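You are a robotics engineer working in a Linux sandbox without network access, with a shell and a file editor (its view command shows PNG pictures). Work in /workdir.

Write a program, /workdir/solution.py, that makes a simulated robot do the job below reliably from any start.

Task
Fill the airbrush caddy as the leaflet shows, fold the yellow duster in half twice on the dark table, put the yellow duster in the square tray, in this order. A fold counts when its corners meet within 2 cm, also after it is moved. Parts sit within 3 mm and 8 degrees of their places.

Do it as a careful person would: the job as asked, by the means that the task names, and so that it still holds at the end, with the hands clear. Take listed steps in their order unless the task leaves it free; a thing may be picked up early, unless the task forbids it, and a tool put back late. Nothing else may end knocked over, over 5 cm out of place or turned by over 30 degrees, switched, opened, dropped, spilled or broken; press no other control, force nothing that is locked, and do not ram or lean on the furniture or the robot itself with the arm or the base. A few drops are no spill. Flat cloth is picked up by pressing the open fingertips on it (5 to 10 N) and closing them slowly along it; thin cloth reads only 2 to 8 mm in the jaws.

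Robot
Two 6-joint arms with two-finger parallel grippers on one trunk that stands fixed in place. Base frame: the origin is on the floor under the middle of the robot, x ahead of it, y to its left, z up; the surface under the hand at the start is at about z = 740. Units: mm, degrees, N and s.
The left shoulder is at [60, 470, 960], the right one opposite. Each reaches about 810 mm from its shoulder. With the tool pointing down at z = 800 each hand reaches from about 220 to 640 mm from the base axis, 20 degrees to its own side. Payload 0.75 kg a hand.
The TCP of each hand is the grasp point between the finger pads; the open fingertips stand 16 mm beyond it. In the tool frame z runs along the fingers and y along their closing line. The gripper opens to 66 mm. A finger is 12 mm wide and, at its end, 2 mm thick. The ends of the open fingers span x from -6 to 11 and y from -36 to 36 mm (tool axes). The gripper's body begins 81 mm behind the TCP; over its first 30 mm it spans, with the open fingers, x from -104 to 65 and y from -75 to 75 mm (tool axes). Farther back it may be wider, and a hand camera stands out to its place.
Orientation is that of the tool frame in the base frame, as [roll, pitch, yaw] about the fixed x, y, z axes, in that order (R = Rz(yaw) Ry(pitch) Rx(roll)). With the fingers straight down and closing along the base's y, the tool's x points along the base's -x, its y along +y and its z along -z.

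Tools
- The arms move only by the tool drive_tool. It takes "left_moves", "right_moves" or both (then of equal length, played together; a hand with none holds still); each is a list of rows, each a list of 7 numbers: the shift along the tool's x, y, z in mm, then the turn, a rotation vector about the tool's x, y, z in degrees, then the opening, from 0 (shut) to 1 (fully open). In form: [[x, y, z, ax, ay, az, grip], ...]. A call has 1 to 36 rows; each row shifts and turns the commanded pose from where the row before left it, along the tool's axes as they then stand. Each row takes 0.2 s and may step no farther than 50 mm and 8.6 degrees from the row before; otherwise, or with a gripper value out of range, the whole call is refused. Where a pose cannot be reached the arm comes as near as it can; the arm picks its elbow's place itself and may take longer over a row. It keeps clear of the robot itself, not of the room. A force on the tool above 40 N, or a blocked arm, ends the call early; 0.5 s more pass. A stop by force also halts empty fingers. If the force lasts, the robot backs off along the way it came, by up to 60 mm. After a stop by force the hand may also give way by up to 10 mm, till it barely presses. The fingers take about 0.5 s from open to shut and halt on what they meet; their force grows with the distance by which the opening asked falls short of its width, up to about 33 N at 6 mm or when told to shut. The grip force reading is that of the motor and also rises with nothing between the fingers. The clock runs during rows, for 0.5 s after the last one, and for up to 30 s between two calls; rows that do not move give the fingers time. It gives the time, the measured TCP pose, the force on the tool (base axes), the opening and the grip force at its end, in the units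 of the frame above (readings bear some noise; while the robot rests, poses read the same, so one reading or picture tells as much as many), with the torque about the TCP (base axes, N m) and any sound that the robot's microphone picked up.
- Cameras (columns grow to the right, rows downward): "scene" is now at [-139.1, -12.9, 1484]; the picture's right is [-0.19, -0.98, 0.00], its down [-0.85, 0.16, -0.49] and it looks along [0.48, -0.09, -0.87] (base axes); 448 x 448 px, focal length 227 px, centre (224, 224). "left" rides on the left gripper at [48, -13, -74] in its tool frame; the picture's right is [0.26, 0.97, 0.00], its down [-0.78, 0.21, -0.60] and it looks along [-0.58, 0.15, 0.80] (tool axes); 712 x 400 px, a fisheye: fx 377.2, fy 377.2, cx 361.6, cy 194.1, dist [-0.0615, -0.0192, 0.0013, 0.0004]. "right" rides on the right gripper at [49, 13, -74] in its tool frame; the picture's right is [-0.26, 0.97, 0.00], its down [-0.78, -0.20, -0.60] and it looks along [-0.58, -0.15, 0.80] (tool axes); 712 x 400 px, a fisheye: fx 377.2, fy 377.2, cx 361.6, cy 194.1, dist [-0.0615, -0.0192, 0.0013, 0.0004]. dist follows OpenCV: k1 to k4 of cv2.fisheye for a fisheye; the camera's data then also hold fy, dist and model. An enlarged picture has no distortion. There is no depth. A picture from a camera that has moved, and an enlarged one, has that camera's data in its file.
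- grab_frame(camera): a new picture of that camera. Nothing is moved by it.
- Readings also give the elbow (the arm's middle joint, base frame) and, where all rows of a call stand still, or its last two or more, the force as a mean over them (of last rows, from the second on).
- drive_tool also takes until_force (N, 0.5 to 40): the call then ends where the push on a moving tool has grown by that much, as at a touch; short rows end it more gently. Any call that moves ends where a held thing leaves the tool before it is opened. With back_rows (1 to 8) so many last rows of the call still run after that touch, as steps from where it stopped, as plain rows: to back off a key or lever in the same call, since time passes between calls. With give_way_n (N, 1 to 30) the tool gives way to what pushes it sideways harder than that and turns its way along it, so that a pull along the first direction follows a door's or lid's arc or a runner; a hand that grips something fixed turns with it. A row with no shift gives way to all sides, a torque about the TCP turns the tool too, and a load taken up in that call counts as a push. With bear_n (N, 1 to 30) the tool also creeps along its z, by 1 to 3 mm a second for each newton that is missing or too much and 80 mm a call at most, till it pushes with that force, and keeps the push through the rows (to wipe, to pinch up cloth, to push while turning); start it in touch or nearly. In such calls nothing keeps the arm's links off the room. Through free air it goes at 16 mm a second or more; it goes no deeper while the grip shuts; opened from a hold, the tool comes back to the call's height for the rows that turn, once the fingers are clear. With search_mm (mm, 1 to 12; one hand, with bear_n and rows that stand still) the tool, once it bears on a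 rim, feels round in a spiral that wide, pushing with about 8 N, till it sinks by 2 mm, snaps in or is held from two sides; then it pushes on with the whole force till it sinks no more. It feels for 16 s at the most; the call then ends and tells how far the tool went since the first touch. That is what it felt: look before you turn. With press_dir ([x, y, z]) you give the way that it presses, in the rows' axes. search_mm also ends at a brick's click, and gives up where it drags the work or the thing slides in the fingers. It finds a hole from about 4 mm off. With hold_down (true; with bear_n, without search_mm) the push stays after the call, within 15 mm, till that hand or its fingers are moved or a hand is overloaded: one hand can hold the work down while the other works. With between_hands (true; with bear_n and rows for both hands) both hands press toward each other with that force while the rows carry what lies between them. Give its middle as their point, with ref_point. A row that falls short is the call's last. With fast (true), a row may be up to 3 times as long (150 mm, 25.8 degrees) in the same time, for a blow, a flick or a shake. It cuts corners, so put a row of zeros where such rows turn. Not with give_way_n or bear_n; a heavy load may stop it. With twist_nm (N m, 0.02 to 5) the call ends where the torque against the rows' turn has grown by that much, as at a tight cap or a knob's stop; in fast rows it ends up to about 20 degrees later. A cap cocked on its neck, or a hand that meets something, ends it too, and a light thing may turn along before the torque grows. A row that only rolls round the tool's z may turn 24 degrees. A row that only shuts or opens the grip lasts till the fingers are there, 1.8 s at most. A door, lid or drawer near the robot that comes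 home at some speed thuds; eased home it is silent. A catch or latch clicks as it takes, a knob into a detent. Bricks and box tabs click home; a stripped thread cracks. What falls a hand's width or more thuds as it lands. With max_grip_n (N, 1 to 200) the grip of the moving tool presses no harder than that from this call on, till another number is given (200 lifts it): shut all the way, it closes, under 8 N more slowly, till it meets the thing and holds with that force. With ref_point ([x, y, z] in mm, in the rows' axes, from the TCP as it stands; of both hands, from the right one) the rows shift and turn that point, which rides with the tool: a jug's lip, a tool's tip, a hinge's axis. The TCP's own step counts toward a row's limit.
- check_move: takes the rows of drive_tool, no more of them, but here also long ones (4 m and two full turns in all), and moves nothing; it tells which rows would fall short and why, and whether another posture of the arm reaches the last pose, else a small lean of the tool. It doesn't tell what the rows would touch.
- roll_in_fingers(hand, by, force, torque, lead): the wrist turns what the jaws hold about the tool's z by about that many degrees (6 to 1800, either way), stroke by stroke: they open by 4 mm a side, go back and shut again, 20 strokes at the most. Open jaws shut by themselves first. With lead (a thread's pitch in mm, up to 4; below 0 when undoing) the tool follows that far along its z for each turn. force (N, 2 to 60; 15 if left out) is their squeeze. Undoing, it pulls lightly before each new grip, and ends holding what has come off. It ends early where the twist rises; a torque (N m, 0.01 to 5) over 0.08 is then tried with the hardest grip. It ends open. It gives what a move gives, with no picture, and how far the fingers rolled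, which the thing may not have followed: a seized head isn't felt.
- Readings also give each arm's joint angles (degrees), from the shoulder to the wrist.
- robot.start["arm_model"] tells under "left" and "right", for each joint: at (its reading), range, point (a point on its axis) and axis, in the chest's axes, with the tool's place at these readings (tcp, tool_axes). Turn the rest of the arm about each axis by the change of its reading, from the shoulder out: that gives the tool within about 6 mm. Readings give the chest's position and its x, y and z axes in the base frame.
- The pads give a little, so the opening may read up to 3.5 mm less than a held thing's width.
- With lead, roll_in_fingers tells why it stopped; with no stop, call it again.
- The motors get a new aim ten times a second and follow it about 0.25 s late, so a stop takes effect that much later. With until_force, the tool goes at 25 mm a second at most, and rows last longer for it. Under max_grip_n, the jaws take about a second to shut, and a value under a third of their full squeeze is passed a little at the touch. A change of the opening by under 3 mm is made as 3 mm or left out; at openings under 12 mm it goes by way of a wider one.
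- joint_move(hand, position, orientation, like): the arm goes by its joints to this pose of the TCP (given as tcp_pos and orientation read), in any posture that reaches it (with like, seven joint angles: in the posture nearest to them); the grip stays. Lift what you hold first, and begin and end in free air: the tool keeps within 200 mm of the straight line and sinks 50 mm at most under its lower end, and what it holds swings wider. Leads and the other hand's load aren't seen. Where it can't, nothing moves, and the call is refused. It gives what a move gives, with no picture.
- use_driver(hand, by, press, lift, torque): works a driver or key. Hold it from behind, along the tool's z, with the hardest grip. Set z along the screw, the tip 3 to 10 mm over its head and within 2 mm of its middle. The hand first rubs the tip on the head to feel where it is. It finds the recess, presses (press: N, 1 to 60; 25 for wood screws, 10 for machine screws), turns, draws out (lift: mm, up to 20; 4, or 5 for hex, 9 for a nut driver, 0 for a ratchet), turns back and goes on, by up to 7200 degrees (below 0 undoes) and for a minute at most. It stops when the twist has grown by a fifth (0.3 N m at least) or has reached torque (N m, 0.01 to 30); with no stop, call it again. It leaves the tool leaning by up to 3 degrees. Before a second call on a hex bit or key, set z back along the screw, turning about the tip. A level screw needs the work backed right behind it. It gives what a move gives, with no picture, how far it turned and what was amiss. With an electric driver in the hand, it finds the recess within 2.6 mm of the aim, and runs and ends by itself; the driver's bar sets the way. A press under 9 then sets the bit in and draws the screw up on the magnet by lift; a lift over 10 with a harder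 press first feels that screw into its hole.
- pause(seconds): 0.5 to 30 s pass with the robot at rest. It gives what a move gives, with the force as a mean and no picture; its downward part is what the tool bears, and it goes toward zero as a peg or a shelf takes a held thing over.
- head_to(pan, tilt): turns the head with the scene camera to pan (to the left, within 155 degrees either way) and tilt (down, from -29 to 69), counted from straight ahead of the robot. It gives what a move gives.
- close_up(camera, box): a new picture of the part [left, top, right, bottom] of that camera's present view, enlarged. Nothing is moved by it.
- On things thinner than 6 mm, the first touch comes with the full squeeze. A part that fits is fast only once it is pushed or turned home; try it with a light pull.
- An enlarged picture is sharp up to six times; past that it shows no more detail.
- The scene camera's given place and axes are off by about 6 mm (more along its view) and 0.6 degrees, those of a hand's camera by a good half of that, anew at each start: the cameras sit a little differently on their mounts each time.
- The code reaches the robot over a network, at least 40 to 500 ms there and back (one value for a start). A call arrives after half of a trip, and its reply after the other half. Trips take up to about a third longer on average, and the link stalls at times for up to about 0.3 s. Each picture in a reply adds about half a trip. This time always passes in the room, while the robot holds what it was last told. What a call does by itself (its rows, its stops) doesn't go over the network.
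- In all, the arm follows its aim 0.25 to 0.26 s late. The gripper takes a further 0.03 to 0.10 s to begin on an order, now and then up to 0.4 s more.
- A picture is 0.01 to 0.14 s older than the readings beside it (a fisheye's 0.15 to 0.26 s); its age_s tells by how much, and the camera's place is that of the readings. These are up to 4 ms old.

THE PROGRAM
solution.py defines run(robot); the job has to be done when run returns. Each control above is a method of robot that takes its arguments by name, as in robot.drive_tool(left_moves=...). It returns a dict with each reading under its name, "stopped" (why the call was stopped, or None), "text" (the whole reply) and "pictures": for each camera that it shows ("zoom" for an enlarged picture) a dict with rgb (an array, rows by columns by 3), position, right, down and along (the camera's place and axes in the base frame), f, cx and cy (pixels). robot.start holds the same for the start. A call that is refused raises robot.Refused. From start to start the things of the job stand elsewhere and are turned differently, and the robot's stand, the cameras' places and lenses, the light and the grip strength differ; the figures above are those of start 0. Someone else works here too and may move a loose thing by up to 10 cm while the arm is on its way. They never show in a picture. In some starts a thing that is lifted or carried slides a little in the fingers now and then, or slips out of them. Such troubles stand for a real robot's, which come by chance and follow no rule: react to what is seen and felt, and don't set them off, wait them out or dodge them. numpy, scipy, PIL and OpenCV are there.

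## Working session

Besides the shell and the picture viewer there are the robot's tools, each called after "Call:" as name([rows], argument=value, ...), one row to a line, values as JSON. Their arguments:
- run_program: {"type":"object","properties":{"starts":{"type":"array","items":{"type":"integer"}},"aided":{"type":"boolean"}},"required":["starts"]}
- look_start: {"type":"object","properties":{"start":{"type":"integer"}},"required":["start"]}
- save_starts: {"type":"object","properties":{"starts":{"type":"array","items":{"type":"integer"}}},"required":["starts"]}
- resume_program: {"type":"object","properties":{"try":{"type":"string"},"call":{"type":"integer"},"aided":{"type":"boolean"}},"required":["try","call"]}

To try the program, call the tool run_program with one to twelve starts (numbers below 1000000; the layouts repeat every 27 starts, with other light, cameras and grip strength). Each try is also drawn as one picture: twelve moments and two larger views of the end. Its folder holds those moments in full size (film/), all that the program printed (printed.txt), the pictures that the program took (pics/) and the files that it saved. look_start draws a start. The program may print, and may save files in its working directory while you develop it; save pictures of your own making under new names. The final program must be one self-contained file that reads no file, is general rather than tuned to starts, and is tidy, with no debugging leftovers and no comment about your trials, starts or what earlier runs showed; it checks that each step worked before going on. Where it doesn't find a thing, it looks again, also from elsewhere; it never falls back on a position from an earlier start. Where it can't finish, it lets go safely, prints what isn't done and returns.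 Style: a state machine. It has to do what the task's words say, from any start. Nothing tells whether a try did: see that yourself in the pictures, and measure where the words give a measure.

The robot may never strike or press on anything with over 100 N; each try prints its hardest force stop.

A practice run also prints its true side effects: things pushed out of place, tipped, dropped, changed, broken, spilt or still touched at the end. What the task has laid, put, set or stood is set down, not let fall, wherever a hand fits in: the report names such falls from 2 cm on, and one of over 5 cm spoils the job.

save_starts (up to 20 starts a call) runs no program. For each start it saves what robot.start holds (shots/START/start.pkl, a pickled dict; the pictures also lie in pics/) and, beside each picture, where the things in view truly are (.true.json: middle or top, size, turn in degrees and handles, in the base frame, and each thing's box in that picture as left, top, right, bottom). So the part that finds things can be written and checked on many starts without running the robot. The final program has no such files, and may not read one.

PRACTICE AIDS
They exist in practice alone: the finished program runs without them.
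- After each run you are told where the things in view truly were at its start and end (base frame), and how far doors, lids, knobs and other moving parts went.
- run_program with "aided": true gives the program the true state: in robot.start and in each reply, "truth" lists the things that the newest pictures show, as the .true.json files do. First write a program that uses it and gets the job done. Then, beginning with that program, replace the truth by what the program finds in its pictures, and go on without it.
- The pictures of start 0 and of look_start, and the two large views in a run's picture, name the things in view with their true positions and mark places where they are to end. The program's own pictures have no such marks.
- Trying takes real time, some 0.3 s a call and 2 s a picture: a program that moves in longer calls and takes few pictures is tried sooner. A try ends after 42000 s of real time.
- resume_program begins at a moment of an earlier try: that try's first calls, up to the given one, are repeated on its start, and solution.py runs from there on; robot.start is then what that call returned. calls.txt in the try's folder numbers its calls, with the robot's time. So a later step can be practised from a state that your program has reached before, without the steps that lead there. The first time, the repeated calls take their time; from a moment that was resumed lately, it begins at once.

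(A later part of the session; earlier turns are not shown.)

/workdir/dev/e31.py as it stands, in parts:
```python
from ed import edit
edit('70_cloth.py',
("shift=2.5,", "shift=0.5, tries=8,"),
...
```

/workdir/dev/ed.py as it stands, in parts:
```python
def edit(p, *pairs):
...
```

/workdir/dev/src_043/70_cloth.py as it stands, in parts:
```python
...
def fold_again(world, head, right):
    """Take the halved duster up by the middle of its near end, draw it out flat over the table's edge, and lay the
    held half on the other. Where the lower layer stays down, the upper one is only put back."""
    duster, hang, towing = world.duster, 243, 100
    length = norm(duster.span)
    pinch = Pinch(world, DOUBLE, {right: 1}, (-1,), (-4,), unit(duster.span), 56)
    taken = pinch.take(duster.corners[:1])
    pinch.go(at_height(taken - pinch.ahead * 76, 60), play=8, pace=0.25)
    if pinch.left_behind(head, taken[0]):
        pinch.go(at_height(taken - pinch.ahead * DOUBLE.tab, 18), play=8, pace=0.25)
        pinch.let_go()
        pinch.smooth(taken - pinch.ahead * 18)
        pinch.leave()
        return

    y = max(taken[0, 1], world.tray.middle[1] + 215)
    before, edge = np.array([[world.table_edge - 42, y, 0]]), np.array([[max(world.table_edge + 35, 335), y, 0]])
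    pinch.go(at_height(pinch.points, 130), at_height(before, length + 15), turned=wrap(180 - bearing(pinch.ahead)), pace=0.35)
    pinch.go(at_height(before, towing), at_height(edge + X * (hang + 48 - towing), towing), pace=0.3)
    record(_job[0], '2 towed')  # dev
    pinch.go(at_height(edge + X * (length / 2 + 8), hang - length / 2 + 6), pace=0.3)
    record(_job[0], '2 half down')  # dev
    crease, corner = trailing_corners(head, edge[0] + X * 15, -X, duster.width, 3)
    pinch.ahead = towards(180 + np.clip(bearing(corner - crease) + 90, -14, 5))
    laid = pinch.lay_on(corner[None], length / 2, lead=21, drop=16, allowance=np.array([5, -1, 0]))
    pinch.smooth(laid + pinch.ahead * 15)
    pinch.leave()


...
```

```bash
cd /workdir/dev; python an20.py 043 "" 2>&1 | tail -20; python an20.py 042 "" 2>&1 | tail -16
```

```text
== 1739
    half n(4,5) f(-8,9) | e(-3,56) | L (14,2)(2,8)(7,8) ALL 14 | Q (14,1)(3,10)(4,3) ALL 14 | tip(98,64) j3.0 | S (11,4)(4,8)(11,4) ALL 13
== 1744
    half n(11,2) f(-1,14) | e(1,58) | L (13,3)(4,7)(8,8) ALL 13 | Q (13,2)(3,10)(7,2) ALL 13 | tip(102,60) j3.0 | S (13,2)(3,10)(6,9) ALL 13
== 1773
    half n(6,8) f(-5,14) | e(3,57) | L (13,3)(9,4)(11,8) ALL 14 | Q (13,3)(9,3)(11,2) ALL 13 | tip(103,71) j4.6 | S (15,4)(16,1)(20,4) ALL 20
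== 1774 stow a pose is out of reach
    half n(12,5) f(-1,16) | e(4,59) | L (12,2)(7,8)(8,16) ALL 18 | Q (12,2)(8,6)(7,6) ALL 12 | Q (16,0)(12,3)(13,3) ALL 16 | tip(100,59) j3.1 | S (15,3)(14,5)(15,10) ALL 18
== 1802
    half n(10,7) f(-2,16) | e(1,57) | L (13,5)(3,6)(8,7) ALL 14 | Q (12,5)(1,7)(7,0) ALL 13 | tip(98,65) j3.2 | S (13,5)(-0,7)(4,7) ALL 14
== 1806
    half n(9,7) f(-2,15) | e(2,59) | L (12,3)(4,3)(4,6) ALL 12 | Q (13,4)(4,2)(3,1) ALL 14 | tip(100,54) j3.2 | S (9,5)(12,-0)(10,2) ALL 12
== 1810
    half n(8,4) f(-3,14) | e(-1,61) | L (13,2)(6,4)(8,8) ALL 13 | Q (13,3)(4,5)(8,0) ALL 13 | tip(93,66) j3.0 | S (7,6)(2,6)(5,4) ALL 9
== 1835
    half n(10,0) f(0,13) | e(-0,59) | L (10,2)(7,7)(8,4) ALL 10 | Q (11,2)(10,1)(11,-1) ALL 11 | tip(95,61) j3.4 | S (9,4)(16,1)(17,-0) ALL 17
== 1843
    half n(7,7) f(-8,10) | e(1,59) | L (-11,10)(-260,-3)(-261,12) ALL 261 | half n(-7,15) f(-11,10) | e(-4,59) | L (16,2)(9,6)(4,22) ALL 23 | Q (16,1)(9,4)(5,18) ALL 20 | tip(85,73) j3.8 | S (14,5)(11,4)(5,17) ALL 18
== 1858
    half n(10,4) f(-2,15) | e(6,57) | L (9,7)(7,-1)(11,0) ALL 11 | Q (9,7)(7,-5)(11,-5) ALL 13 | tip(95,61) j2.9 | S (4,6)(17,-4)(24,-4) ALL 25
== 6595
    half n(3,10) f(-9,8) | e(-1,69) | L (13,3)(10,-4)(10,3) ALL 13 | Q (13,4)(10,-3)(13,-3) ALL 14 | tip(83,78) j3.2 | S (-0,12)(8,-3)(8,2) ALL 17
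== 6628
    half n(1,8) f(-11,6) | e(-5,67) | e(7,67) | L (24,-8)(11,-6)(6,2) ALL 25 | Q (25,-7)(13,-10)(8,-8) ALL 26 | tip(111,36) j2.9 | S (12,-2)(17,-10)(15,-10) ALL 20
== 6656
    half n(12,3) f(1,16) | e(-0,67) | L (5,11)(11,-3)(23,-2) ALL 23 | Q (5,11)(12,-4)(25,-7) ALL 27 | tip(95,67) j3.4 | S (1,13)(15,-3)(26,-4) ALL 30
== 6684
    half n(10,2) f(-2,14) | e(3,65) | L (11,6)(11,0)(13,8) ALL 16 | Q (11,7)(12,2)(17,2) ALL 17 | tip(93,68) j3.6 | S (12,6)(16,-1)(22,1) ALL 22
== 6713
    half n(5,15) f(-8,17) | e(1,66) | L (15,3)(12,-3)(8,12) ALL 16 | Q (15,4)(13,-5)(9,7) ALL 16 | tip(94,71) j5.1 | S (13,6)(14,-3)(17,7) ALL 19
== 6745
    half n(13,3) f(3,18) | e(5,60) | L (10,6)(14,-1)(14,4) ALL 15 | Q (10,6)(13,2)(15,0) ALL 15 | tip(94,79) j3.9 | S (10,8)(15,1)(15,4) ALL 16
== 6773
    half n(7,9) f(-5,14) | e(3,67) | L (12,4)(17,-2)(17,13) ALL 22 | Q (12,4)(20,-6)(20,6) ALL 21 | tip(104,62) j3.3 | S (6,7)(17,-5)(17,6) ALL 18
== 6802
    half n(8,7) f(-3,15) | e(-1,70) | L (13,4)(11,3)(15,6) ALL 17 | Q (12,4)(11,3)(16,1) ALL 16 | tip(91,61) j3.8 | S (3,10)(11,0)(17,2) ALL 18
```

```bash
cd /workdir/dev; python - <<EOF
from ed import edit
edit('70_cloth.py',("allowance=np.array([5, -1, 0])","allowance=np.array([1.5, -1, 0])"))
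EOF
python build.py && python lint.py; python build.py util c11 v; python dry8.py "Pinch.left_behind=lambda *a:0; View.visible=lambda s,p,o:np.ones(len(p),bool)" 0,8 2>&1 | tail -5; cp -r ../src src_044; python -c "
print([20007+27*i+l for i,l in enumerate([3,8,9,23,0,2,5,6,10,12,13,14])])"
```

```text
2751 lines
unused local __init__ faint
unused local distance points
unused local edges eye
unused local edges step
unused local points inner
unused local points outer
unused local points x
unused local edges eye
unused local edges step
unused local edges back
unused local edges front
unused local edges inner
unused local edges outer
unused local edges far
unused local edges tip
unused local hand_points side
unused local colour_match normals
unused local __init__ gx
unused local __init__ gy
unused local fit others
unused local align tangents
unused local align T
unused local align reaches
unused local search pivot
unused local survey left
unused local survey top
unused local balance pixels
unused local right_way_up others
unused local matches best
unused local edges eye
unused local edges step
unused local sensitivity now
unused local straight twist
unused local levers q
unused local levers point
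unused local drive relax
unused local settle point
unused local settle within
unused local settle weights
unused local others name
unused local free_spots middle
unused local __init__ leans
unused local __init__ rolls
unused local __init__ clouds
unused local rests sunk
unused local rid spot_cost
unused local clear_above arm
unused local frame_round margin
unused local frame_round points
unused local withdraw world
unused local inspect pads
unused local seat short
unused local through legs
unused local through twist
unused local go turned
unused local go play
unused local press force
unused local shutting start
unused local shutting most
unused local let_go T
unused local let_go way
unused local missing parts
unused local missing misled
unused globals ['run']
unused attrs []
long lines [(1037, 139), (1609, 141), (1730, 138), (2041, 152), (2244, 138), (2367, 141)]
[]
2956 lines
    arm.observe(arm.look(world.duster.corners), world.duster.landmark(), world.others())
    ~~~~~~~~~~~^^^^^^^^^^^^^^^^^^^^^^^^^^^^^^^^^^^^^^^^^^^^^^^^^^^^^^^^^^^^^^^^^^^^^^^^^
  File "/workdir/solution.py", line 1475, in observe
    found = search(thing, view, doubt, others, 0.7 * (thing.name in KIT))
TypeError: <lambda>() takes from 3 to 4 positional arguments but 5 were given
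[20010, 20042, 20070, 20111, 20115, 20144, 20174, 20202, 20233, 20262, 20290, 20318]
```

```bash
cd /workdir/dev; grep -n "search" dry8.py dry*.py drv/util.py drv/c11.py | head -20
```

```text
(no output)
```

```bash
cd /workdir/dev; cat dry8.py; grep -n "search" *.py drv/*.py | head -30
```

```text
from fake import *
CENTRES={0:(422,-174),1:(472,-124),2:(472,-74),3:(472,-174),4:(422,-74),5:(522,-24),6:(422,-24),8:(522,26),9:(472,-24),10:(522,-124),18:(422,27),21:(422,-124),26:(522,-124)}
RealCloth=Cloth
def fake_cloth(c,sx,sy,h=-1.3):
    d=object.__new__(RealCloth); k=np.array([(-1,-1,0),(1,-1,0),(1,1,0),(-1,1,0)])*(sx/2,sy/2,0)@turn(Z*h).T+(*c,741); d.corners=k; d.middle=k.mean(0); d.area=sx*sy; d.whole=True; d.size=np.array([sx,sy])
    d.outline=np.vstack([np.linspace(k[i],k[(i+1)%4],200) for i in range(4)]); d.heading=h; d.span=(1,-1,-1,1)@k/2; d.width=norm(k[3]-k[0]); return d
for k in('probe','mark','dump','save_job','record','seen','keep'): G[k]=lambda *a,**k:None
last={}
def cc(view,near,out,reach=0):
    if view is not None and view.hand is not None:
        arm=last['arm']; loc=carry(inverse(view.T),near); off=np.arctan2(norm(loc[:2]),loc[2]); L=arm.lens
        uv=unit(loc[:2])*off*(1+np.polyval([*L['dist'][::-1],0],off**2))*L['f']+(L['cx'],L['cy']); last.setdefault('v',[]).append(int(uv[1]))
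    last['c']=near; return near
G['cloth_corner']=cc; G['cloth_rim']=lambda v,e,r=0:e[None]; Head.glance=lambda s,p:type('V',(),dict(hand=None))()
lk=Arm.look
def look(s,p): last['arm']=s; return lk(s,p)
Arm.look=look
lg,tk=Pinch.let_go,Pinch.take
def let(s): last['att']=s.attitudes.ravel().astype(int).tolist(); lg(s); s.arms[0].link.robot.width=0.
def take(s,p): s.arms[0].link.robot.width=4; e=tk(s,p); last['grip']=s.leans.astype(int).tolist()+[a.q[3:].astype(int).tolist() for a in s.arms]; return e
Pinch.let_go,Pinch.take=let,take
def lo(s,t):
    for a in s.arms: park(s.world,a)
Job.look_over=lo
import traceback
def after(s,t,state): out.append(f"FAIL {t} "+' '.join(x.name+str(x.lineno) for x in traceback.extract_tb(t.__traceback__)[2:7])); print(out[-1]); [park(None,a) for a in s.arms]; return s.see_duster
Job.after=after
exec(sys.argv[1]) if len(sys.argv)>1 else 0
for n,c in CENTRES.items():
    if len(sys.argv)>2 and str(n) not in sys.argv[2].split(','): continue
    open('notes.txt','w'); t0=time.time()
    f=Fake('005_start6'); job=Job(f); job.world=w=World(pose(None,(c[0]+130,c[1]+314,750))); tray=Thing('tray',TRAY,pose(None,(c[0],c[1]-271,740))); G['find_tray']=lambda v:tray
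    for name in Job.PARTS: w.parts[name]=Thing(name,shape_of(name),w.place(name))
    job.placed=list(Job.PARTS)
    for a in job.arms: park(None,a); a.calibrated=True
    y=np.clip(-160,c[1]-271+141,c[1]+163-139)+66; x=max(c[0]-25,422); out=[]; y2=np.clip(-60,c[1]-271+220,c[1]+163-105)
    seq=[fake_cloth((c[0]+12,c[1]+27) if n==26 else c,263,260),fake_cloth((x,y),260,133,0),fake_cloth((max(c[0]-167+35,335)+67,y),135,133,0),fake_cloth((c[0],c[1]-271),135,135)]
    def nxt(v):
        if 'grip' in last: out.append(f"{last['grip']}{last.get('att')} v{last.get('v')}")
        last.clear(); return seq.pop(0)
    G['Cloth']=nxt
    G['_job'][0]=job; G['_n'][0]=n; job.run(job.see_duster)
    print(n,c,' | '.join(out).replace(', ',','),round(f.t),round(time.time()-t0),flush=True)
an12.py:9:        m=re.search(r'TRUTH (\w[\w ]*) (\[\[.*\]\]) (\S+) (\S+)',l)
an8.py:7:        m=re.search(r'row (\d+): ([^;]*);',text)
ba.py:23:def search(F,uv,n,r,dark):
ba.py:48:        q,ok=search(F,uv,n,r,dark)
ba.py:57:        OBS.append((p,n,*search(e['F'],uv,n,2.5,e['dark'])))
corp.py:1:"""Collect the inputs of search() in sight/inspect/weighed by replaying fill states."""
corp.py:13:        if not any((g:=re.search(r'search (?!caddy|duster|fingertips).*\] (\S+) \d+$',l)) and float(g[1])<0.66 for l in after): continue
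corp.py:15:        def search(thing,view,doubt,others=()):
corp.py:16:            f=m._search(thing,view,doubt,others); who=sys._getframe(1).f_code.co_name
corp.py:24:        m.search=search; m.Job.waiting=property(lambda s,nm=re.search(r"PLAN (.*?) (left|right)",plan[0])[1]:[nm])
cs.py:6:        m=re.search(r'TRUTH (.*?) (\[\[.*\]\]).*pairs (\S+) (\S+) all (\S+)',l)
e41.py:8:        a=search(thing,view,e['doubt'],others); b=search(thing,view,e['doubt'],others,1)
e43.py:6:    m.search=m._search; m.Link.call=m._call; m.Finder.find=m._find; m.save_job=lambda *a:None; return m
e43.py:12:        name=re.search(r'examined (\D+) ',ex[0])[1]; print(run,'OLD',ex[-1][:150],len(ex))
fake.py:30:real=G['_search']
fake.py:31:G['search']=lambda thing,view,doubt,others=():Fit(thing.T,np.eye(6)*50,1.,100)
flip2.py:6:    found = search(thing, view, spread([shift, shift, 1.5], tilt), others)
hooks.py:18:_search = search
hooks.py:19:def search(thing, view, doubt, others=(), enough=0):
hooks.py:20:    f = _search(thing, view, doubt, others, enough)
hooks.py:21:    note('  search', thing.name, twist_between(thing.T, f.T), round(f.found, 2), f.count)
lint.py:25:print([l for l in src.splitlines() if re.search(r'# dev|note\(|open\(|pickle|truth',l)])
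replay.py:25:    m.note = lambda *a: None; m.search = m._search; m.Link.call = m._call; m.Finder.find = m._find; m.save_job = lambda *a: None
rp1.py:18:_n = lambda *a: out.append(dict(run=run, kind='note', a=a)) if a[0] in ('over hole', 'entered', 'searched', 'bottom', 'at grasp', 'PLAN', 'RESULT') else None
t1.py:9:    v,g=load(s,h); f=search(Thing('',Fingertips(g),np.eye(4)),v,spread([2.2,2.2,5.5],.4,v.T[:3,:3])); out.append(f.found)
```

```bash
cd /workdir/dev; sed -i "s/G\['search'\]=lambda thing,view,doubt,others=():/G['search']=lambda thing,view,doubt,others=(),enough=0:/" fake.py; python dry8.py "Pinch.left_behind=lambda *a:0; View.visible=lambda s,p,o:np.ones(len(p),bool)" 0,8 2>&1 | tail -5
```

```text
0 (422, -174) [20,0,[10,46,-35],[-2,32,133]][24,-16,4,0] v[-29,188,166] | [-4,[-17,33,161]][-4,0] v[218,196] | [0,[9,81,-50]][0,0] vNone 247 7
8 (522, 26) [16,4,[17,40,-63],[-4,68,143]][24,-8,24,8] v[-34,183,188] | [-4,[-12,45,151]][-4,0] v[218,224] | [16,[17,72,-54]][16,0] vNone 246 6
```

Call:
run_program(starts=[20010,20042,20070,20111,20115,20144,20174,20202,20233,20262,20290,20318], aided=true)

```text
start 20010: the program ran to its end; ended at 918 s after 448 calls; force stops 0; side effects: none; picture: runs/044_start20010/film.png
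truly, at the start (base frame, mm): airbrush middle [342.0, 180.0, 756.0], turned -97.0 degrees; red paint bottle middle [504.0, -108.0, 772.0], turned 118.0 degrees; yellow paint bottle middle [496.0, 88.0, 781.0], turned 78.0 degrees; blue paint bottle middle [468.0, 14.0, 781.0], turned -123.0 degrees; green paint bottle middle [348.0, 11.0, 781.0], turned -152.0 degrees; cleaner bottle middle [342.0, -49.0, 775.0], turned -89.0 degrees; large colour cup middle [475.0, 307.0, 758.0], turned -17.0 degrees; small colour cup middle [407.0, 123.0, 763.0], turned -8.0 degrees; moisture trap middle [488.0, 134.0, 772.0], turned -47.0 degrees; brass hose coupler middle [425.0, 196.0, 765.0], turned 23.0 degrees; nozzle pot middle [444.0, -72.0, 755.0], turned -129.0 degrees; needle oil bottle middle [318.0, 76.0, 761.0], turned 23.0 degrees; yellow duster middle [472.0, -174.0, 741.0], its own corners [[605.0, -310.0, 741.0], [609.0, -50.0, 741.0], [346.0, -43.0, 741.0], [342.0, -303.0, 741.0]], 100% lying open; dark table top [550.0, -150.0, 740.0], turned -90.0 degrees; square tray top [471.0, -445.0, 744.0], turned 90.0 degrees; airbrush project board middle [511.0, 140.0, 745.0], turned -90.0 degrees
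truly, at the end (base frame, mm): airbrush middle [553.0, 138.0, 765.0], turned -90.0 degrees; red paint bottle middle [652.0, 183.0, 790.0], turned -163.0 degrees; yellow paint bottle middle [653.0, 135.0, 790.0], turned 148.0 degrees; blue paint bottle middle [653.0, 88.0, 790.0], turned -64.0 degrees; green paint bottle middle [652.0, 41.0, 790.0], turned -82.0 degrees; cleaner bottle middle [652.0, 234.0, 793.0], turned 11.0 degrees; large colour cup middle [605.0, 238.0, 774.0], turned -129.0 degrees; small colour cup middle [607.0, 194.0, 772.0], turned 1.0 degrees; moisture trap middle [605.0, 155.0, 781.0], turned -26.0 degrees; brass hose coupler middle [607.0, 115.0, 774.0], turned -59.0 degrees; nozzle pot middle [605.0, 78.0, 773.0], turned -99.0 degrees; needle oil bottle middle [607.0, 37.0, 780.0], turned 123.0 degrees; yellow duster middle [467.0, -457.0, 749.0], its own corners [[395.0, -399.0, 746.0], [398.0, -402.0, 748.0], [401.0, -406.0, 750.0], [404.0, -402.0, 745.0]], 26% lying open; dark table top [550.0, -150.0, 740.0], turned -90.0 degrees; square tray top [471.0, -445.0, 744.0], turned 90.0 degrees; square tray middle [471.0, -445.0, 751.0], turned -90.0 degrees

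start 20042: the program ran to its end; ended at 833 s after 426 calls; force stops 0; side effects: none; picture: runs/044_start20042/film.png
truly, at the start (base frame, mm): airbrush middle [375.0, 286.0, 749.0], turned -106.0 degrees; red paint bottle middle [473.0, 459.0, 781.0], turned 117.0 degrees; yellow paint bottle middle [490.0, 392.0, 781.0], turned 104.0 degrees; blue paint bottle middle [367.0, 432.0, 771.0], turned -125.0 degrees; green paint bottle middle [496.0, 218.0, 781.0], turned 61.0 degrees; cleaner bottle middle [451.0, 127.0, 775.0], turned -111.0 degrees; large colour cup middle [609.0, 507.0, 759.0], turned 78.0 degrees; small colour cup middle [548.0, 417.0, 763.0], turned -55.0 degrees; moisture trap middle [571.0, 115.0, 763.0], turned 170.0 degrees; brass hose coupler middle [413.0, 400.0, 765.0], turned 34.0 degrees; needle oil bottle middle [395.0, 485.0, 771.0], turned -95.0 degrees; yellow duster middle [522.0, 26.0, 741.0], its own corners [[655.0, -110.0, 741.0], [659.0, 150.0, 741.0], [396.0, 157.0, 741.0], [392.0, -103.0, 741.0]], 100% lying open; dark table top [600.0, 50.0, 740.0], turned -90.0 degrees; square tray top [521.0, -245.0, 744.0], turned 90.0 degrees; airbrush project board middle [561.0, 340.0, 745.0], turned -90.0 degrees; square tray middle [521.0, -245.0, 751.0], turned -90.0 degrees
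truly, at the end (base frame, mm): airbrush middle [603.0, 341.0, 765.0], turned -90.0 degrees; red paint bottle middle [701.0, 382.0, 790.0], turned 117.0 degrees; yellow paint bottle middle [701.0, 335.0, 790.0], turned -115.0 degrees; blue paint bottle middle [702.0, 289.0, 790.0], turned 6.0 degrees; green paint bottle middle [701.0, 242.0, 790.0], turned -128.0 degrees; cleaner bottle middle [701.0, 434.0, 793.0], turned -60.0 degrees; large colour cup middle [656.0, 439.0, 774.0], turned 76.0 degrees; small colour cup middle [656.0, 394.0, 772.0], turned -84.0 degrees; moisture trap middle [656.0, 355.0, 781.0], turned -160.0 degrees; brass hose coupler middle [656.0, 316.0, 774.0], turned 4.0 degrees; needle oil bottle middle [656.0, 238.0, 780.0], turned -75.0 degrees; yellow duster middle [522.0, -245.0, 751.0], its own corners [[450.0, -195.0, 746.0], [451.0, -196.0, 748.0], [447.0, -198.0, 747.0], [459.0, -198.0, 745.0]], 26% lying open; dark table top [600.0, 50.0, 740.0], turned -90.0 degrees; square tray top [521.0, -245.0, 744.0], turned 90.0 degrees; airbrush project board middle [561.0, 340.0, 745.0], turned -90.0 degrees

start 20070: the program ran to its end; ended at 924 s after 448 calls; force stops 0; side effects: none; picture: runs/044_start20070/film.png
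truly, at the start (base frame, mm): airbrush middle [367.0, 280.0, 756.0], turned -90.0 degrees; red paint bottle middle [457.0, 21.0, 772.0], turned -84.0 degrees; yellow paint bottle middle [348.0, 454.0, 771.0], turned 22.0 degrees; blue paint bottle middle [578.0, 48.0, 772.0], turned 101.0 degrees; green paint bottle middle [343.0, 403.0, 781.0], turned -169.0 degrees; cleaner bottle middle [441.0, 305.0, 784.0], turned 92.0 degrees; large colour cup middle [458.0, 417.0, 765.0], turned -55.0 degrees; small colour cup middle [389.0, 63.0, 754.0], turned -71.0 degrees; moisture trap middle [430.0, 216.0, 772.0], turned 159.0 degrees; nozzle pot middle [439.0, 364.0, 764.0], turned -116.0 degrees; yellow duster middle [472.0, -23.0, 741.0], its own corners [[605.0, -160.0, 741.0], [609.0, 101.0, 741.0], [346.0, 108.0, 741.0], [342.0, -153.0, 741.0]], 100% lying open; dark table top [549.0, 0.0, 740.0], turned -90.0 degrees; square tray top [471.0, -295.0, 744.0], turned 90.0 degrees; airbrush project board middle [511.0, 290.0, 745.0], turned -90.0 degrees; square tray middle [471.0, -295.0, 751.0], turned -90.0 degrees; caddy leaflet middle [695.0, -127.0, 885.0], turned -94.0 degrees
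truly, at the end (base frame, mm): airbrush middle [551.0, 289.0, 765.0], turned -91.0 degrees; red paint bottle middle [651.0, 333.0, 790.0], turned -45.0 degrees; yellow paint bottle middle [651.0, 285.0, 790.0], turned 142.0 degrees; blue paint bottle middle [652.0, 238.0, 790.0], turned 100.0 degrees; green paint bottle middle [652.0, 191.0, 790.0], turned -49.0 degrees; cleaner bottle middle [650.0, 385.0, 793.0], turned 102.0 degrees; large colour cup middle [605.0, 389.0, 774.0], turned -56.0 degrees; small colour cup middle [606.0, 346.0, 772.0], turned -81.0 degrees; moisture trap middle [605.0, 305.0, 781.0], turned 169.0 degrees; nozzle pot middle [605.0, 228.0, 773.0], turned -127.0 degrees; yellow duster middle [477.0, -297.0, 751.0], its own corners [[412.0, -234.0, 745.0], [406.0, -237.0, 747.0], [413.0, -240.0, 749.0], [415.0, -249.0, 745.0]], 27% lying open; dark table top [549.0, 0.0, 740.0], turned -90.0 degrees; square tray top [471.0, -295.0, 744.0], turned 90.0 degrees; square tray middle [471.0, -295.0, 751.0], turned -90.0 degrees; airbrush project board middle [511.0, 290.0, 745.0], turned -90.0 degrees

start 20111: the program ran to its end; ended at 925 s after 437 calls; force stops 0; side effects: none; picture: runs/044_start20111/film.png
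truly, at the start (base frame, mm): airbrush middle [317.0, 180.0, 756.0], turned -90.0 degrees; red paint bottle middle [365.0, -14.0, 772.0], turned -128.0 degrees; yellow paint bottle middle [270.0, 295.0, 771.0], turned -51.0 degrees; blue paint bottle middle [387.0, 103.0, 781.0], turned 137.0 degrees; green paint bottle middle [356.0, 374.0, 752.0], turned 178.0 degrees; cleaner bottle middle [376.0, 286.0, 784.0], turned -169.0 degrees; large colour cup middle [500.0, 2.0, 754.0], turned -176.0 degrees; small colour cup middle [433.0, 192.0, 763.0], turned 153.0 degrees; moisture trap middle [355.0, 57.0, 772.0], turned 80.0 degrees; brass hose coupler middle [270.0, 338.0, 755.0], turned 123.0 degrees; nozzle pot middle [454.0, 249.0, 764.0], turned -111.0 degrees; needle oil bottle middle [264.0, 115.0, 761.0], turned -151.0 degrees; yellow duster middle [422.0, -124.0, 741.0], its own corners [[555.0, -260.0, 741.0], [559.0, 0.0, 741.0], [296.0, 7.0, 741.0], [292.0, -253.0, 741.0]], 100% lying open; dark table top [500.0, -100.0, 740.0], turned -90.0 degrees; square tray top [421.0, -395.0, 744.0], turned 90.0 degrees; caddy leaflet middle [640.0, -221.0, 885.0], turned -91.0 degrees
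truly, at the end (base frame, mm): airbrush middle [500.0, 190.0, 765.0], turned -90.0 degrees; red paint bottle middle [602.0, 232.0, 790.0], turned -98.0 degrees; yellow paint bottle middle [602.0, 186.0, 790.0], turned 89.0 degrees; blue paint bottle middle [602.0, 138.0, 790.0], turned 157.0 degrees; green paint bottle middle [602.0, 92.0, 790.0], turned 68.0 degrees; cleaner bottle middle [601.0, 283.0, 793.0], turned -160.0 degrees; large colour cup middle [556.0, 287.0, 774.0], turned 58.0 degrees; small colour cup middle [556.0, 245.0, 772.0], turned 123.0 degrees; moisture trap middle [554.0, 205.0, 781.0], turned 99.0 degrees; brass hose coupler middle [555.0, 166.0, 774.0], turned 142.0 degrees; nozzle pot middle [555.0, 127.0, 773.0], turned -111.0 degrees; needle oil bottle middle [554.0, 89.0, 780.0], turned -102.0 degrees; yellow duster middle [427.0, -403.0, 749.0], its own corners [[364.0, -336.0, 745.0], [364.0, -339.0, 747.0], [368.0, -343.0, 749.0], [367.0, -349.0, 745.0]], 26% lying open; dark table top [500.0, -100.0, 740.0], turned -90.0 degrees; square tray top [421.0, -395.0, 744.0], turned 90.0 degrees; square tray middle [421.0, -395.0, 751.0], turned -90.0 degrees

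start 20115: the program ran to its end; ended at 1007 s after 511 calls; force stops 0; side effects: none; picture: runs/044_start20115/film.png
truly, at the start (base frame, mm): airbrush middle [317.0, 130.0, 756.0], turned -90.0 degrees; red paint bottle middle [449.0, 233.0, 781.0], turned 158.0 degrees; yellow paint bottle middle [312.0, -1.0, 781.0], turned 14.0 degrees; blue paint bottle middle [399.0, -141.0, 772.0], turned 3.0 degrees; green paint bottle middle [458.0, 307.0, 771.0], turned -106.0 degrees; cleaner bottle middle [391.0, 164.0, 784.0], turned -75.0 degrees; large colour cup middle [366.0, 322.0, 753.0], turned -6.0 degrees; small colour cup middle [342.0, 232.0, 763.0], turned 159.0 degrees; moisture trap middle [533.0, -3.0, 772.0], turned -95.0 degrees; brass hose coupler middle [263.0, 286.0, 755.0], turned -59.0 degrees; nozzle pot middle [499.0, -94.0, 755.0], turned 35.0 degrees; needle oil bottle middle [383.0, 215.0, 771.0], turned 180.0 degrees; yellow duster middle [422.0, -174.0, 741.0], its own corners [[555.0, -310.0, 741.0], [559.0, -50.0, 741.0], [296.0, -43.0, 741.0], [292.0, -303.0, 741.0]], 100% lying open; dark table top [500.0, -150.0, 740.0], turned -90.0 degrees; square tray top [421.0, -445.0, 744.0], turned 90.0 degrees; airbrush project board middle [461.0, 140.0, 745.0], turned -90.0 degrees
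truly, at the end (base frame, mm): airbrush middle [501.0, 139.0, 765.0], turned -90.0 degrees; red paint bottle middle [601.0, 183.0, 790.0], turned 148.0 degrees; yellow paint bottle middle [603.0, 135.0, 790.0], turned 54.0 degrees; blue paint bottle middle [603.0, 88.0, 790.0], turned 39.0 degrees; green paint bottle middle [602.0, 42.0, 790.0], turned 64.0 degrees; cleaner bottle middle [601.0, 234.0, 793.0], turned -55.0 degrees; large colour cup middle [556.0, 237.0, 774.0], turned 114.0 degrees; small colour cup middle [556.0, 194.0, 772.0], turned 139.0 degrees; moisture trap middle [557.0, 154.0, 781.0], turned -45.0 degrees; brass hose coupler middle [557.0, 115.0, 774.0], turned -127.0 degrees; nozzle pot middle [557.0, 77.0, 773.0], turned 85.0 degrees; needle oil bottle middle [557.0, 37.0, 780.0], turned -20.0 degrees; yellow duster middle [423.0, -450.0, 750.0], its own corners [[357.0, -388.0, 746.0], [362.0, -389.0, 748.0], [363.0, -389.0, 750.0], [363.0, -395.0, 745.0]], 26% lying open; dark table top [500.0, -150.0, 740.0], turned -90.0 degrees; square tray top [421.0, -445.0, 744.0], turned 90.0 degrees; square tray middle [421.0, -445.0, 751.0], turned -90.0 degrees

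start 20144: the program ran to its end; ended at 1019 s after 473 calls; force stops 0; side effects: none; picture: runs/044_start20144/film.png
truly, at the start (base frame, mm): airbrush middle [367.0, 230.0, 756.0], turned -90.0 degrees; red paint bottle middle [319.0, 181.0, 771.0], turned 84.0 degrees; yellow paint bottle middle [432.0, 212.0, 781.0], turned 35.0 degrees; blue paint bottle middle [471.0, 9.0, 772.0], turned -12.0 degrees; green paint bottle middle [334.0, 402.0, 771.0], turned -67.0 degrees; cleaner bottle middle [559.0, 452.0, 755.0], turned 0.0 degrees; large colour cup middle [427.0, -1.0, 756.0], turned 179.0 degrees; small colour cup middle [387.0, 380.0, 763.0], turned -174.0 degrees; moisture trap middle [491.0, 156.0, 772.0], turned 22.0 degrees; brass hose coupler middle [478.0, 200.0, 765.0], turned 162.0 degrees; nozzle pot middle [383.0, 60.0, 750.0], turned -178.0 degrees; needle oil bottle middle [319.0, 356.0, 761.0], turned 18.0 degrees; yellow duster middle [472.0, -73.0, 741.0], its own corners [[605.0, -210.0, 741.0], [609.0, 51.0, 741.0], [346.0, 57.0, 741.0], [342.0, -203.0, 741.0]], 100% lying open; dark table top [550.0, -50.0, 740.0], turned -90.0 degrees; square tray top [471.0, -345.0, 744.0], turned 90.0 degrees; square tray middle [471.0, -345.0, 751.0], turned -90.0 degrees
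truly, at the end (base frame, mm): airbrush middle [551.0, 241.0, 765.0], turned -90.0 degrees; red paint bottle middle [650.0, 283.0, 790.0], turned 164.0 degrees; yellow paint bottle middle [650.0, 236.0, 790.0], turned 56.0 degrees; blue paint bottle middle [651.0, 189.0, 790.0], turned -23.0 degrees; green paint bottle middle [651.0, 142.0, 790.0], turned 113.0 degrees; cleaner bottle middle [652.0, 334.0, 793.0], turned -88.0 degrees; small colour cup middle [605.0, 295.0, 772.0], turned 146.0 degrees; moisture trap middle [606.0, 255.0, 781.0], turned 41.0 degrees; brass hose coupler middle [604.0, 216.0, 774.0], turned 150.0 degrees; nozzle pot middle [605.0, 178.0, 773.0], turned -66.0 degrees; needle oil bottle middle [606.0, 137.0, 780.0], turned -123.0 degrees; yellow duster middle [478.0, -351.0, 749.0], its own corners [[418.0, -282.0, 745.0], [417.0, -285.0, 747.0], [423.0, -288.0, 749.0], [421.0, -294.0, 745.0]], 27% lying open; dark table top [550.0, -50.0, 740.0], turned -90.0 degrees; square tray top [471.0, -345.0, 744.0], turned 90.0 degrees; square tray middle [471.0, -345.0, 751.0], turned -90.0 degrees

start 20174: the program ran to its end; ended at 1042 s after 495 calls; force stops 0; side effects: none; picture: runs/044_start20174/film.png
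truly, at the start (base frame, mm): airbrush middle [417.0, 280.0, 756.0], turned -90.0 degrees; red paint bottle middle [481.0, 232.0, 781.0], turned -90.0 degrees; yellow paint bottle middle [514.0, 471.0, 752.0], turned 0.0 degrees; blue paint bottle middle [514.0, 158.0, 781.0], turned -157.0 degrees; green paint bottle middle [533.0, 372.0, 781.0], turned -19.0 degrees; cleaner bottle middle [528.0, 244.0, 784.0], turned -23.0 degrees; large colour cup middle [417.0, 156.0, 765.0], turned 58.0 degrees; small colour cup middle [508.0, 62.0, 754.0], turned 93.0 degrees; moisture trap middle [519.0, -6.0, 763.0], turned -55.0 degrees; brass hose coupler middle [418.0, 435.0, 765.0], turned 90.0 degrees; nozzle pot middle [366.0, 432.0, 754.0], turned 104.0 degrees; needle oil bottle middle [354.0, 298.0, 761.0], turned 44.0 degrees; yellow duster middle [522.0, -24.0, 741.0], its own corners [[655.0, -160.0, 741.0], [659.0, 100.0, 741.0], [396.0, 107.0, 741.0], [392.0, -153.0, 741.0]], 100% lying open; dark table top [600.0, 0.0, 740.0], turned -90.0 degrees; square tray top [521.0, -295.0, 744.0], turned 90.0 degrees; airbrush project board middle [561.0, 290.0, 745.0], turned -90.0 degrees
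truly, at the end (base frame, mm): airbrush middle [602.0, 291.0, 765.0], turned -89.0 degrees; red paint bottle middle [702.0, 333.0, 790.0], turned 130.0 degrees; yellow paint bottle middle [701.0, 286.0, 790.0], turned -154.0 degrees; blue paint bottle middle [701.0, 240.0, 790.0], turned -81.0 degrees; green paint bottle middle [702.0, 191.0, 790.0], turned 133.0 degrees; cleaner bottle middle [702.0, 383.0, 793.0], turned -3.0 degrees; large colour cup middle [656.0, 388.0, 774.0], turned 89.0 degrees; moisture trap middle [656.0, 304.0, 781.0], turned 73.0 degrees; brass hose coupler middle [655.0, 266.0, 774.0], turned 140.0 degrees; nozzle pot middle [654.0, 227.0, 773.0], turned 149.0 degrees; needle oil bottle middle [656.0, 188.0, 780.0], turned -145.0 degrees; yellow duster middle [526.0, -313.0, 754.0], its own corners [[455.0, -248.0, 745.0], [462.0, -261.0, 748.0], [461.0, -276.0, 748.0], [474.0, -253.0, 745.0]], 23% lying open; dark table top [600.0, 0.0, 740.0], turned -90.0 degrees; square tray top [521.0, -295.0, 744.0], turned 90.0 degrees; square tray middle [521.0, -295.0, 751.0], turned -90.0 degrees

start 20202: the program ran to its end; ended at 983 s after 455 calls; force stops 0; side effects: none; picture: runs/044_start20202/film.png
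truly, at the start (base frame, mm): airbrush middle [293.0, 366.0, 761.0], turned 73.0 degrees; red paint bottle middle [468.0, 473.0, 752.0], turned -178.0 degrees; yellow paint bottle middle [521.0, 456.0, 771.0], turned 176.0 degrees; blue paint bottle middle [302.0, 251.0, 781.0], turned -114.0 degrees; green paint bottle middle [545.0, 77.0, 773.0], turned 147.0 degrees; cleaner bottle middle [433.0, 314.0, 784.0], turned -84.0 degrees; large colour cup middle [316.0, 142.0, 765.0], turned 34.0 degrees; small colour cup middle [380.0, 417.0, 763.0], turned 47.0 degrees; moisture trap middle [420.0, 482.0, 750.0], turned -2.0 degrees; brass hose coupler middle [350.0, 211.0, 765.0], turned -103.0 degrees; nozzle pot middle [394.0, 57.0, 755.0], turned -60.0 degrees; needle oil bottle middle [421.0, -42.0, 762.0], turned 143.0 degrees; yellow duster middle [422.0, -23.0, 741.0], its own corners [[555.0, -160.0, 741.0], [559.0, 101.0, 741.0], [296.0, 108.0, 741.0], [292.0, -153.0, 741.0]], 100% lying open; dark table top [499.0, 0.0, 740.0], turned -90.0 degrees; square tray top [421.0, -295.0, 744.0], turned 90.0 degrees; airbrush project board middle [461.0, 290.0, 745.0], turned -90.0 degrees
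truly, at the end (base frame, mm): airbrush middle [500.0, 290.0, 765.0], turned -90.0 degrees; red paint bottle middle [601.0, 334.0, 790.0], turned 59.0 degrees; yellow paint bottle middle [601.0, 286.0, 790.0], turned 131.0 degrees; blue paint bottle middle [602.0, 239.0, 790.0], turned -93.0 degrees; green paint bottle middle [602.0, 192.0, 790.0], turned 177.0 degrees; cleaner bottle middle [602.0, 384.0, 793.0], turned -86.0 degrees; large colour cup middle [556.0, 388.0, 774.0], turned 74.0 degrees; small colour cup middle [556.0, 344.0, 772.0], turned -3.0 degrees; moisture trap middle [556.0, 305.0, 781.0], turned 127.0 degrees; brass hose coupler middle [555.0, 266.0, 774.0], turned -103.0 degrees; nozzle pot middle [556.0, 227.0, 773.0], turned -80.0 degrees; needle oil bottle middle [555.0, 188.0, 780.0], turned -176.0 degrees; yellow duster middle [417.0, -305.0, 751.0], its own corners [[337.0, -263.0, 746.0], [335.0, -267.0, 747.0], [339.0, -267.0, 749.0], [349.0, -265.0, 745.0]], 25% lying open; dark table top [499.0, 0.0, 740.0], turned -90.0 degrees; square tray top [421.0, -295.0, 744.0], turned 90.0 degrees; square tray middle [421.0, -295.0, 751.0], turned -90.0 degrees

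start 20233: the program ran to its end; ended at 1670 s after 574 calls; force stops 0; side effects: none; picture: runs/044_start20233/film.png
truly, at the start (base frame, mm): airbrush middle [382.0, 193.0, 756.0], turned -118.0 degrees; red paint bottle middle [507.0, 251.0, 781.0], turned 44.0 degrees; yellow paint bottle middle [602.0, 337.0, 781.0], turned -176.0 degrees; blue paint bottle middle [496.0, 127.0, 781.0], turned 51.0 degrees; green paint bottle middle [395.0, 87.0, 781.0], turned 95.0 degrees; cleaner bottle middle [460.0, 47.0, 784.0], turned 172.0 degrees; large colour cup middle [542.0, 115.0, 765.0], turned -14.0 degrees; small colour cup middle [454.0, -10.0, 755.0], turned -6.0 degrees; moisture trap middle [529.0, 201.0, 772.0], turned 10.0 degrees; needle oil bottle middle [410.0, 329.0, 771.0], turned 127.0 degrees; yellow duster middle [522.0, -124.0, 741.0], its own corners [[655.0, -260.0, 741.0], [659.0, 0.0, 741.0], [396.0, 7.0, 741.0], [392.0, -253.0, 741.0]], 100% lying open; dark table top [600.0, -100.0, 740.0], turned -90.0 degrees; square tray top [521.0, -395.0, 744.0], turned 90.0 degrees; square tray middle [521.0, -395.0, 751.0], turned -90.0 degrees; caddy leaflet middle [746.0, -234.0, 885.0], turned -92.0 degrees; airbrush project board middle [561.0, 190.0, 745.0], turned -90.0 degrees
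truly, at the end (base frame, mm): airbrush middle [601.0, 189.0, 765.0], turned -92.0 degrees; red paint bottle middle [701.0, 233.0, 790.0], turned -56.0 degrees; yellow paint bottle middle [702.0, 186.0, 790.0], turned -87.0 degrees; blue paint bottle middle [702.0, 139.0, 790.0], turned -39.0 degrees; green paint bottle middle [701.0, 92.0, 790.0], turned 25.0 degrees; cleaner bottle middle [701.0, 284.0, 793.0], turned 142.0 degrees; needle oil bottle middle [656.0, 88.0, 780.0], turned -93.0 degrees; yellow duster middle [526.0, -408.0, 750.0], its own corners [[446.0, -368.0, 746.0], [453.0, -363.0, 747.0], [453.0, -367.0, 749.0], [456.0, -374.0, 745.0]], 26% lying open; dark table top [600.0, -100.0, 740.0], turned -90.0 degrees; square tray top [521.0, -395.0, 744.0], turned 90.0 degrees; square tray middle [521.0, -395.0, 751.0], turned -90.0 degrees

start 20262: the program ran to its end; ended at 793 s after 419 calls; force stops 0; side effects: none; picture: runs/044_start20262/film.png
truly, at the start (base frame, mm): airbrush middle [317.0, 280.0, 756.0], turned -90.0 degrees; red paint bottle middle [391.0, 379.0, 781.0], turned 141.0 degrees; yellow paint bottle middle [347.0, 387.0, 781.0], turned -83.0 degrees; blue paint bottle middle [443.0, 371.0, 781.0], turned -36.0 degrees; green paint bottle middle [380.0, 314.0, 781.0], turned -179.0 degrees; cleaner bottle middle [317.0, 162.0, 784.0], turned -107.0 degrees; large colour cup middle [392.0, 258.0, 765.0], turned 36.0 degrees; small colour cup middle [474.0, 15.0, 754.0], turned -45.0 degrees; moisture trap middle [485.0, 67.0, 763.0], turned 167.0 degrees; brass hose coupler middle [261.0, 223.0, 755.0], turned -148.0 degrees; nozzle pot middle [349.0, 429.0, 764.0], turned -155.0 degrees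; needle oil bottle middle [526.0, 453.0, 761.0], turned -162.0 degrees; yellow duster middle [422.0, -23.0, 741.0], its own corners [[555.0, -160.0, 741.0], [559.0, 101.0, 741.0], [296.0, 108.0, 741.0], [292.0, -153.0, 741.0]], 100% lying open; dark table top [499.0, 0.0, 740.0], turned -90.0 degrees; square tray top [421.0, -295.0, 744.0], turned 90.0 degrees; airbrush project board middle [461.0, 290.0, 745.0], turned -90.0 degrees
truly, at the end (base frame, mm): airbrush middle [501.0, 291.0, 765.0], turned -90.0 degrees; red paint bottle middle [602.0, 333.0, 790.0], turned 111.0 degrees; yellow paint bottle middle [601.0, 286.0, 790.0], turned -113.0 degrees; blue paint bottle middle [602.0, 239.0, 790.0], turned -57.0 degrees; green paint bottle middle [602.0, 192.0, 790.0], turned -160.0 degrees; cleaner bottle middle [600.0, 384.0, 793.0], turned -88.0 degrees; large colour cup middle [554.0, 387.0, 774.0], turned 56.0 degrees; small colour cup middle [556.0, 344.0, 772.0], turned -35.0 degrees; moisture trap middle [555.0, 305.0, 781.0], turned -173.0 degrees; brass hose coupler middle [556.0, 266.0, 774.0], turned -158.0 degrees; nozzle pot middle [554.0, 229.0, 773.0], turned -166.0 degrees; needle oil bottle middle [555.0, 188.0, 780.0], turned -173.0 degrees; yellow duster middle [426.0, -293.0, 749.0], its own corners [[366.0, -214.0, 746.0], [362.0, -242.0, 748.0], [370.0, -235.0, 748.0], [367.0, -230.0, 745.0]], 27% lying open; dark table top [499.0, 0.0, 740.0], turned -90.0 degrees; square tray top [421.0, -295.0, 744.0], turned 90.0 degrees; square tray middle [421.0, -295.0, 751.0], turned -90.0 degrees

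start 20290: the program ran to its end; ended at 1660 s after 677 calls; force stops 0; side effects: none; picture: runs/044_start20290/film.png
truly, at the start (base frame, mm): airbrush middle [367.0, 280.0, 756.0], turned -90.0 degrees; red paint bottle middle [480.0, 54.0, 772.0], turned -177.0 degrees; yellow paint bottle middle [333.0, 455.0, 771.0], turned 161.0 degrees; blue paint bottle middle [552.0, 41.0, 772.0], turned -167.0 degrees; green paint bottle middle [431.0, 348.0, 781.0], turned -90.0 degrees; cleaner bottle middle [431.0, 290.0, 784.0], turned -90.0 degrees; large colour cup middle [487.0, 279.0, 765.0], turned 79.0 degrees; small colour cup middle [402.0, 78.0, 755.0], turned -168.0 degrees; moisture trap middle [451.0, 457.0, 762.0], turned -52.0 degrees; brass hose coupler middle [430.0, 220.0, 765.0], turned 148.0 degrees; nozzle pot middle [629.0, 105.0, 754.0], turned 44.0 degrees; needle oil bottle middle [484.0, 216.0, 771.0], turned 166.0 degrees; yellow duster middle [472.0, -24.0, 741.0], its own corners [[605.0, -160.0, 741.0], [609.0, 100.0, 741.0], [346.0, 107.0, 741.0], [342.0, -153.0, 741.0]], 100% lying open; dark table top [550.0, 0.0, 740.0], turned -90.0 degrees; square tray top [471.0, -295.0, 744.0], turned 90.0 degrees; airbrush project board middle [511.0, 290.0, 745.0], turned -90.0 degrees
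truly, at the end (base frame, mm): airbrush middle [550.0, 290.0, 765.0], turned -90.0 degrees; red paint bottle middle [651.0, 332.0, 790.0], turned -146.0 degrees; yellow paint bottle middle [652.0, 286.0, 790.0], turned -89.0 degrees; blue paint bottle middle [652.0, 239.0, 790.0], turned -168.0 degrees; green paint bottle middle [652.0, 192.0, 790.0], turned 31.0 degrees; cleaner bottle middle [651.0, 385.0, 793.0], turned -70.0 degrees; large colour cup middle [606.0, 388.0, 774.0], turned 89.0 degrees; small colour cup middle [606.0, 344.0, 772.0], turned -179.0 degrees; brass hose coupler middle [605.0, 265.0, 774.0], turned 127.0 degrees; needle oil bottle middle [606.0, 188.0, 780.0], turned -175.0 degrees; yellow duster middle [489.0, -302.0, 749.0], its own corners [[437.0, -228.0, 746.0], [432.0, -234.0, 747.0], [434.0, -234.0, 749.0], [440.0, -235.0, 745.0]], 26% lying open; dark table top [550.0, 0.0, 740.0], turned -90.0 degrees; square tray top [471.0, -295.0, 744.0], turned 90.0 degrees; square tray middle [471.0, -295.0, 751.0], turned -90.0 degrees
Not done: the nozzle pot is not in the caddy

start 20318: the program ran to its end; ended at 922 s after 457 calls; force stops 0; side effects: none; picture: runs/044_start20318/film.png
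truly, at the start (base frame, mm): airbrush middle [298.0, 142.0, 756.0], turned -70.0 degrees; red paint bottle middle [325.0, 249.0, 781.0], turned 1.0 degrees; yellow paint bottle middle [391.0, 252.0, 781.0], turned -156.0 degrees; blue paint bottle middle [459.0, -16.0, 772.0], turned 64.0 degrees; green paint bottle middle [267.0, 399.0, 771.0], turned 64.0 degrees; cleaner bottle middle [293.0, 465.0, 774.0], turned 166.0 degrees; large colour cup middle [399.0, 326.0, 765.0], turned 127.0 degrees; brass hose coupler middle [321.0, 343.0, 765.0], turned -13.0 degrees; nozzle pot middle [265.0, 297.0, 750.0], turned 92.0 degrees; needle oil bottle middle [384.0, 439.0, 771.0], turned 89.0 degrees; yellow duster middle [422.0, -23.0, 741.0], its own corners [[555.0, -160.0, 741.0], [559.0, 101.0, 741.0], [296.0, 108.0, 741.0], [292.0, -153.0, 741.0]], 100% lying open; dark table top [499.0, 0.0, 740.0], turned -90.0 degrees; square tray top [421.0, -295.0, 744.0], turned 90.0 degrees; square tray middle [421.0, -295.0, 751.0], turned -90.0 degrees; caddy leaflet middle [635.0, -106.0, 885.0], turned -89.0 degrees; airbrush project board middle [461.0, 290.0, 745.0], turned -90.0 degrees
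truly, at the end (base frame, mm): airbrush middle [502.0, 291.0, 765.0], turned -90.0 degrees; red paint bottle middle [602.0, 333.0, 790.0], turned 1.0 degrees; yellow paint bottle middle [601.0, 285.0, 790.0], turned -150.0 degrees; blue paint bottle middle [602.0, 239.0, 790.0], turned 85.0 degrees; green paint bottle middle [602.0, 191.0, 790.0], turned -172.0 degrees; cleaner bottle middle [602.0, 383.0, 793.0], turned 138.0 degrees; large colour cup middle [556.0, 388.0, 774.0], turned 137.0 degrees; brass hose coupler middle [555.0, 266.0, 774.0], turned -24.0 degrees; nozzle pot middle [556.0, 227.0, 773.0], turned 119.0 degrees; needle oil bottle middle [555.0, 188.0, 780.0], turned 91.0 degrees; yellow duster middle [417.0, -298.0, 749.0], its own corners [[352.0, -229.0, 747.0], [344.0, -248.0, 747.0], [354.0, -248.0, 750.0], [359.0, -237.0, 745.0]], 27% lying open; dark table top [499.0, 0.0, 740.0], turned -90.0 degrees; square tray top [421.0, -295.0, 744.0], turned 90.0 degrees; square tray middle [421.0, -295.0, 751.0], turned -90.0 degrees; airbrush project board middle [461.0, 290.0, 745.0], turned -90.0 degrees
```

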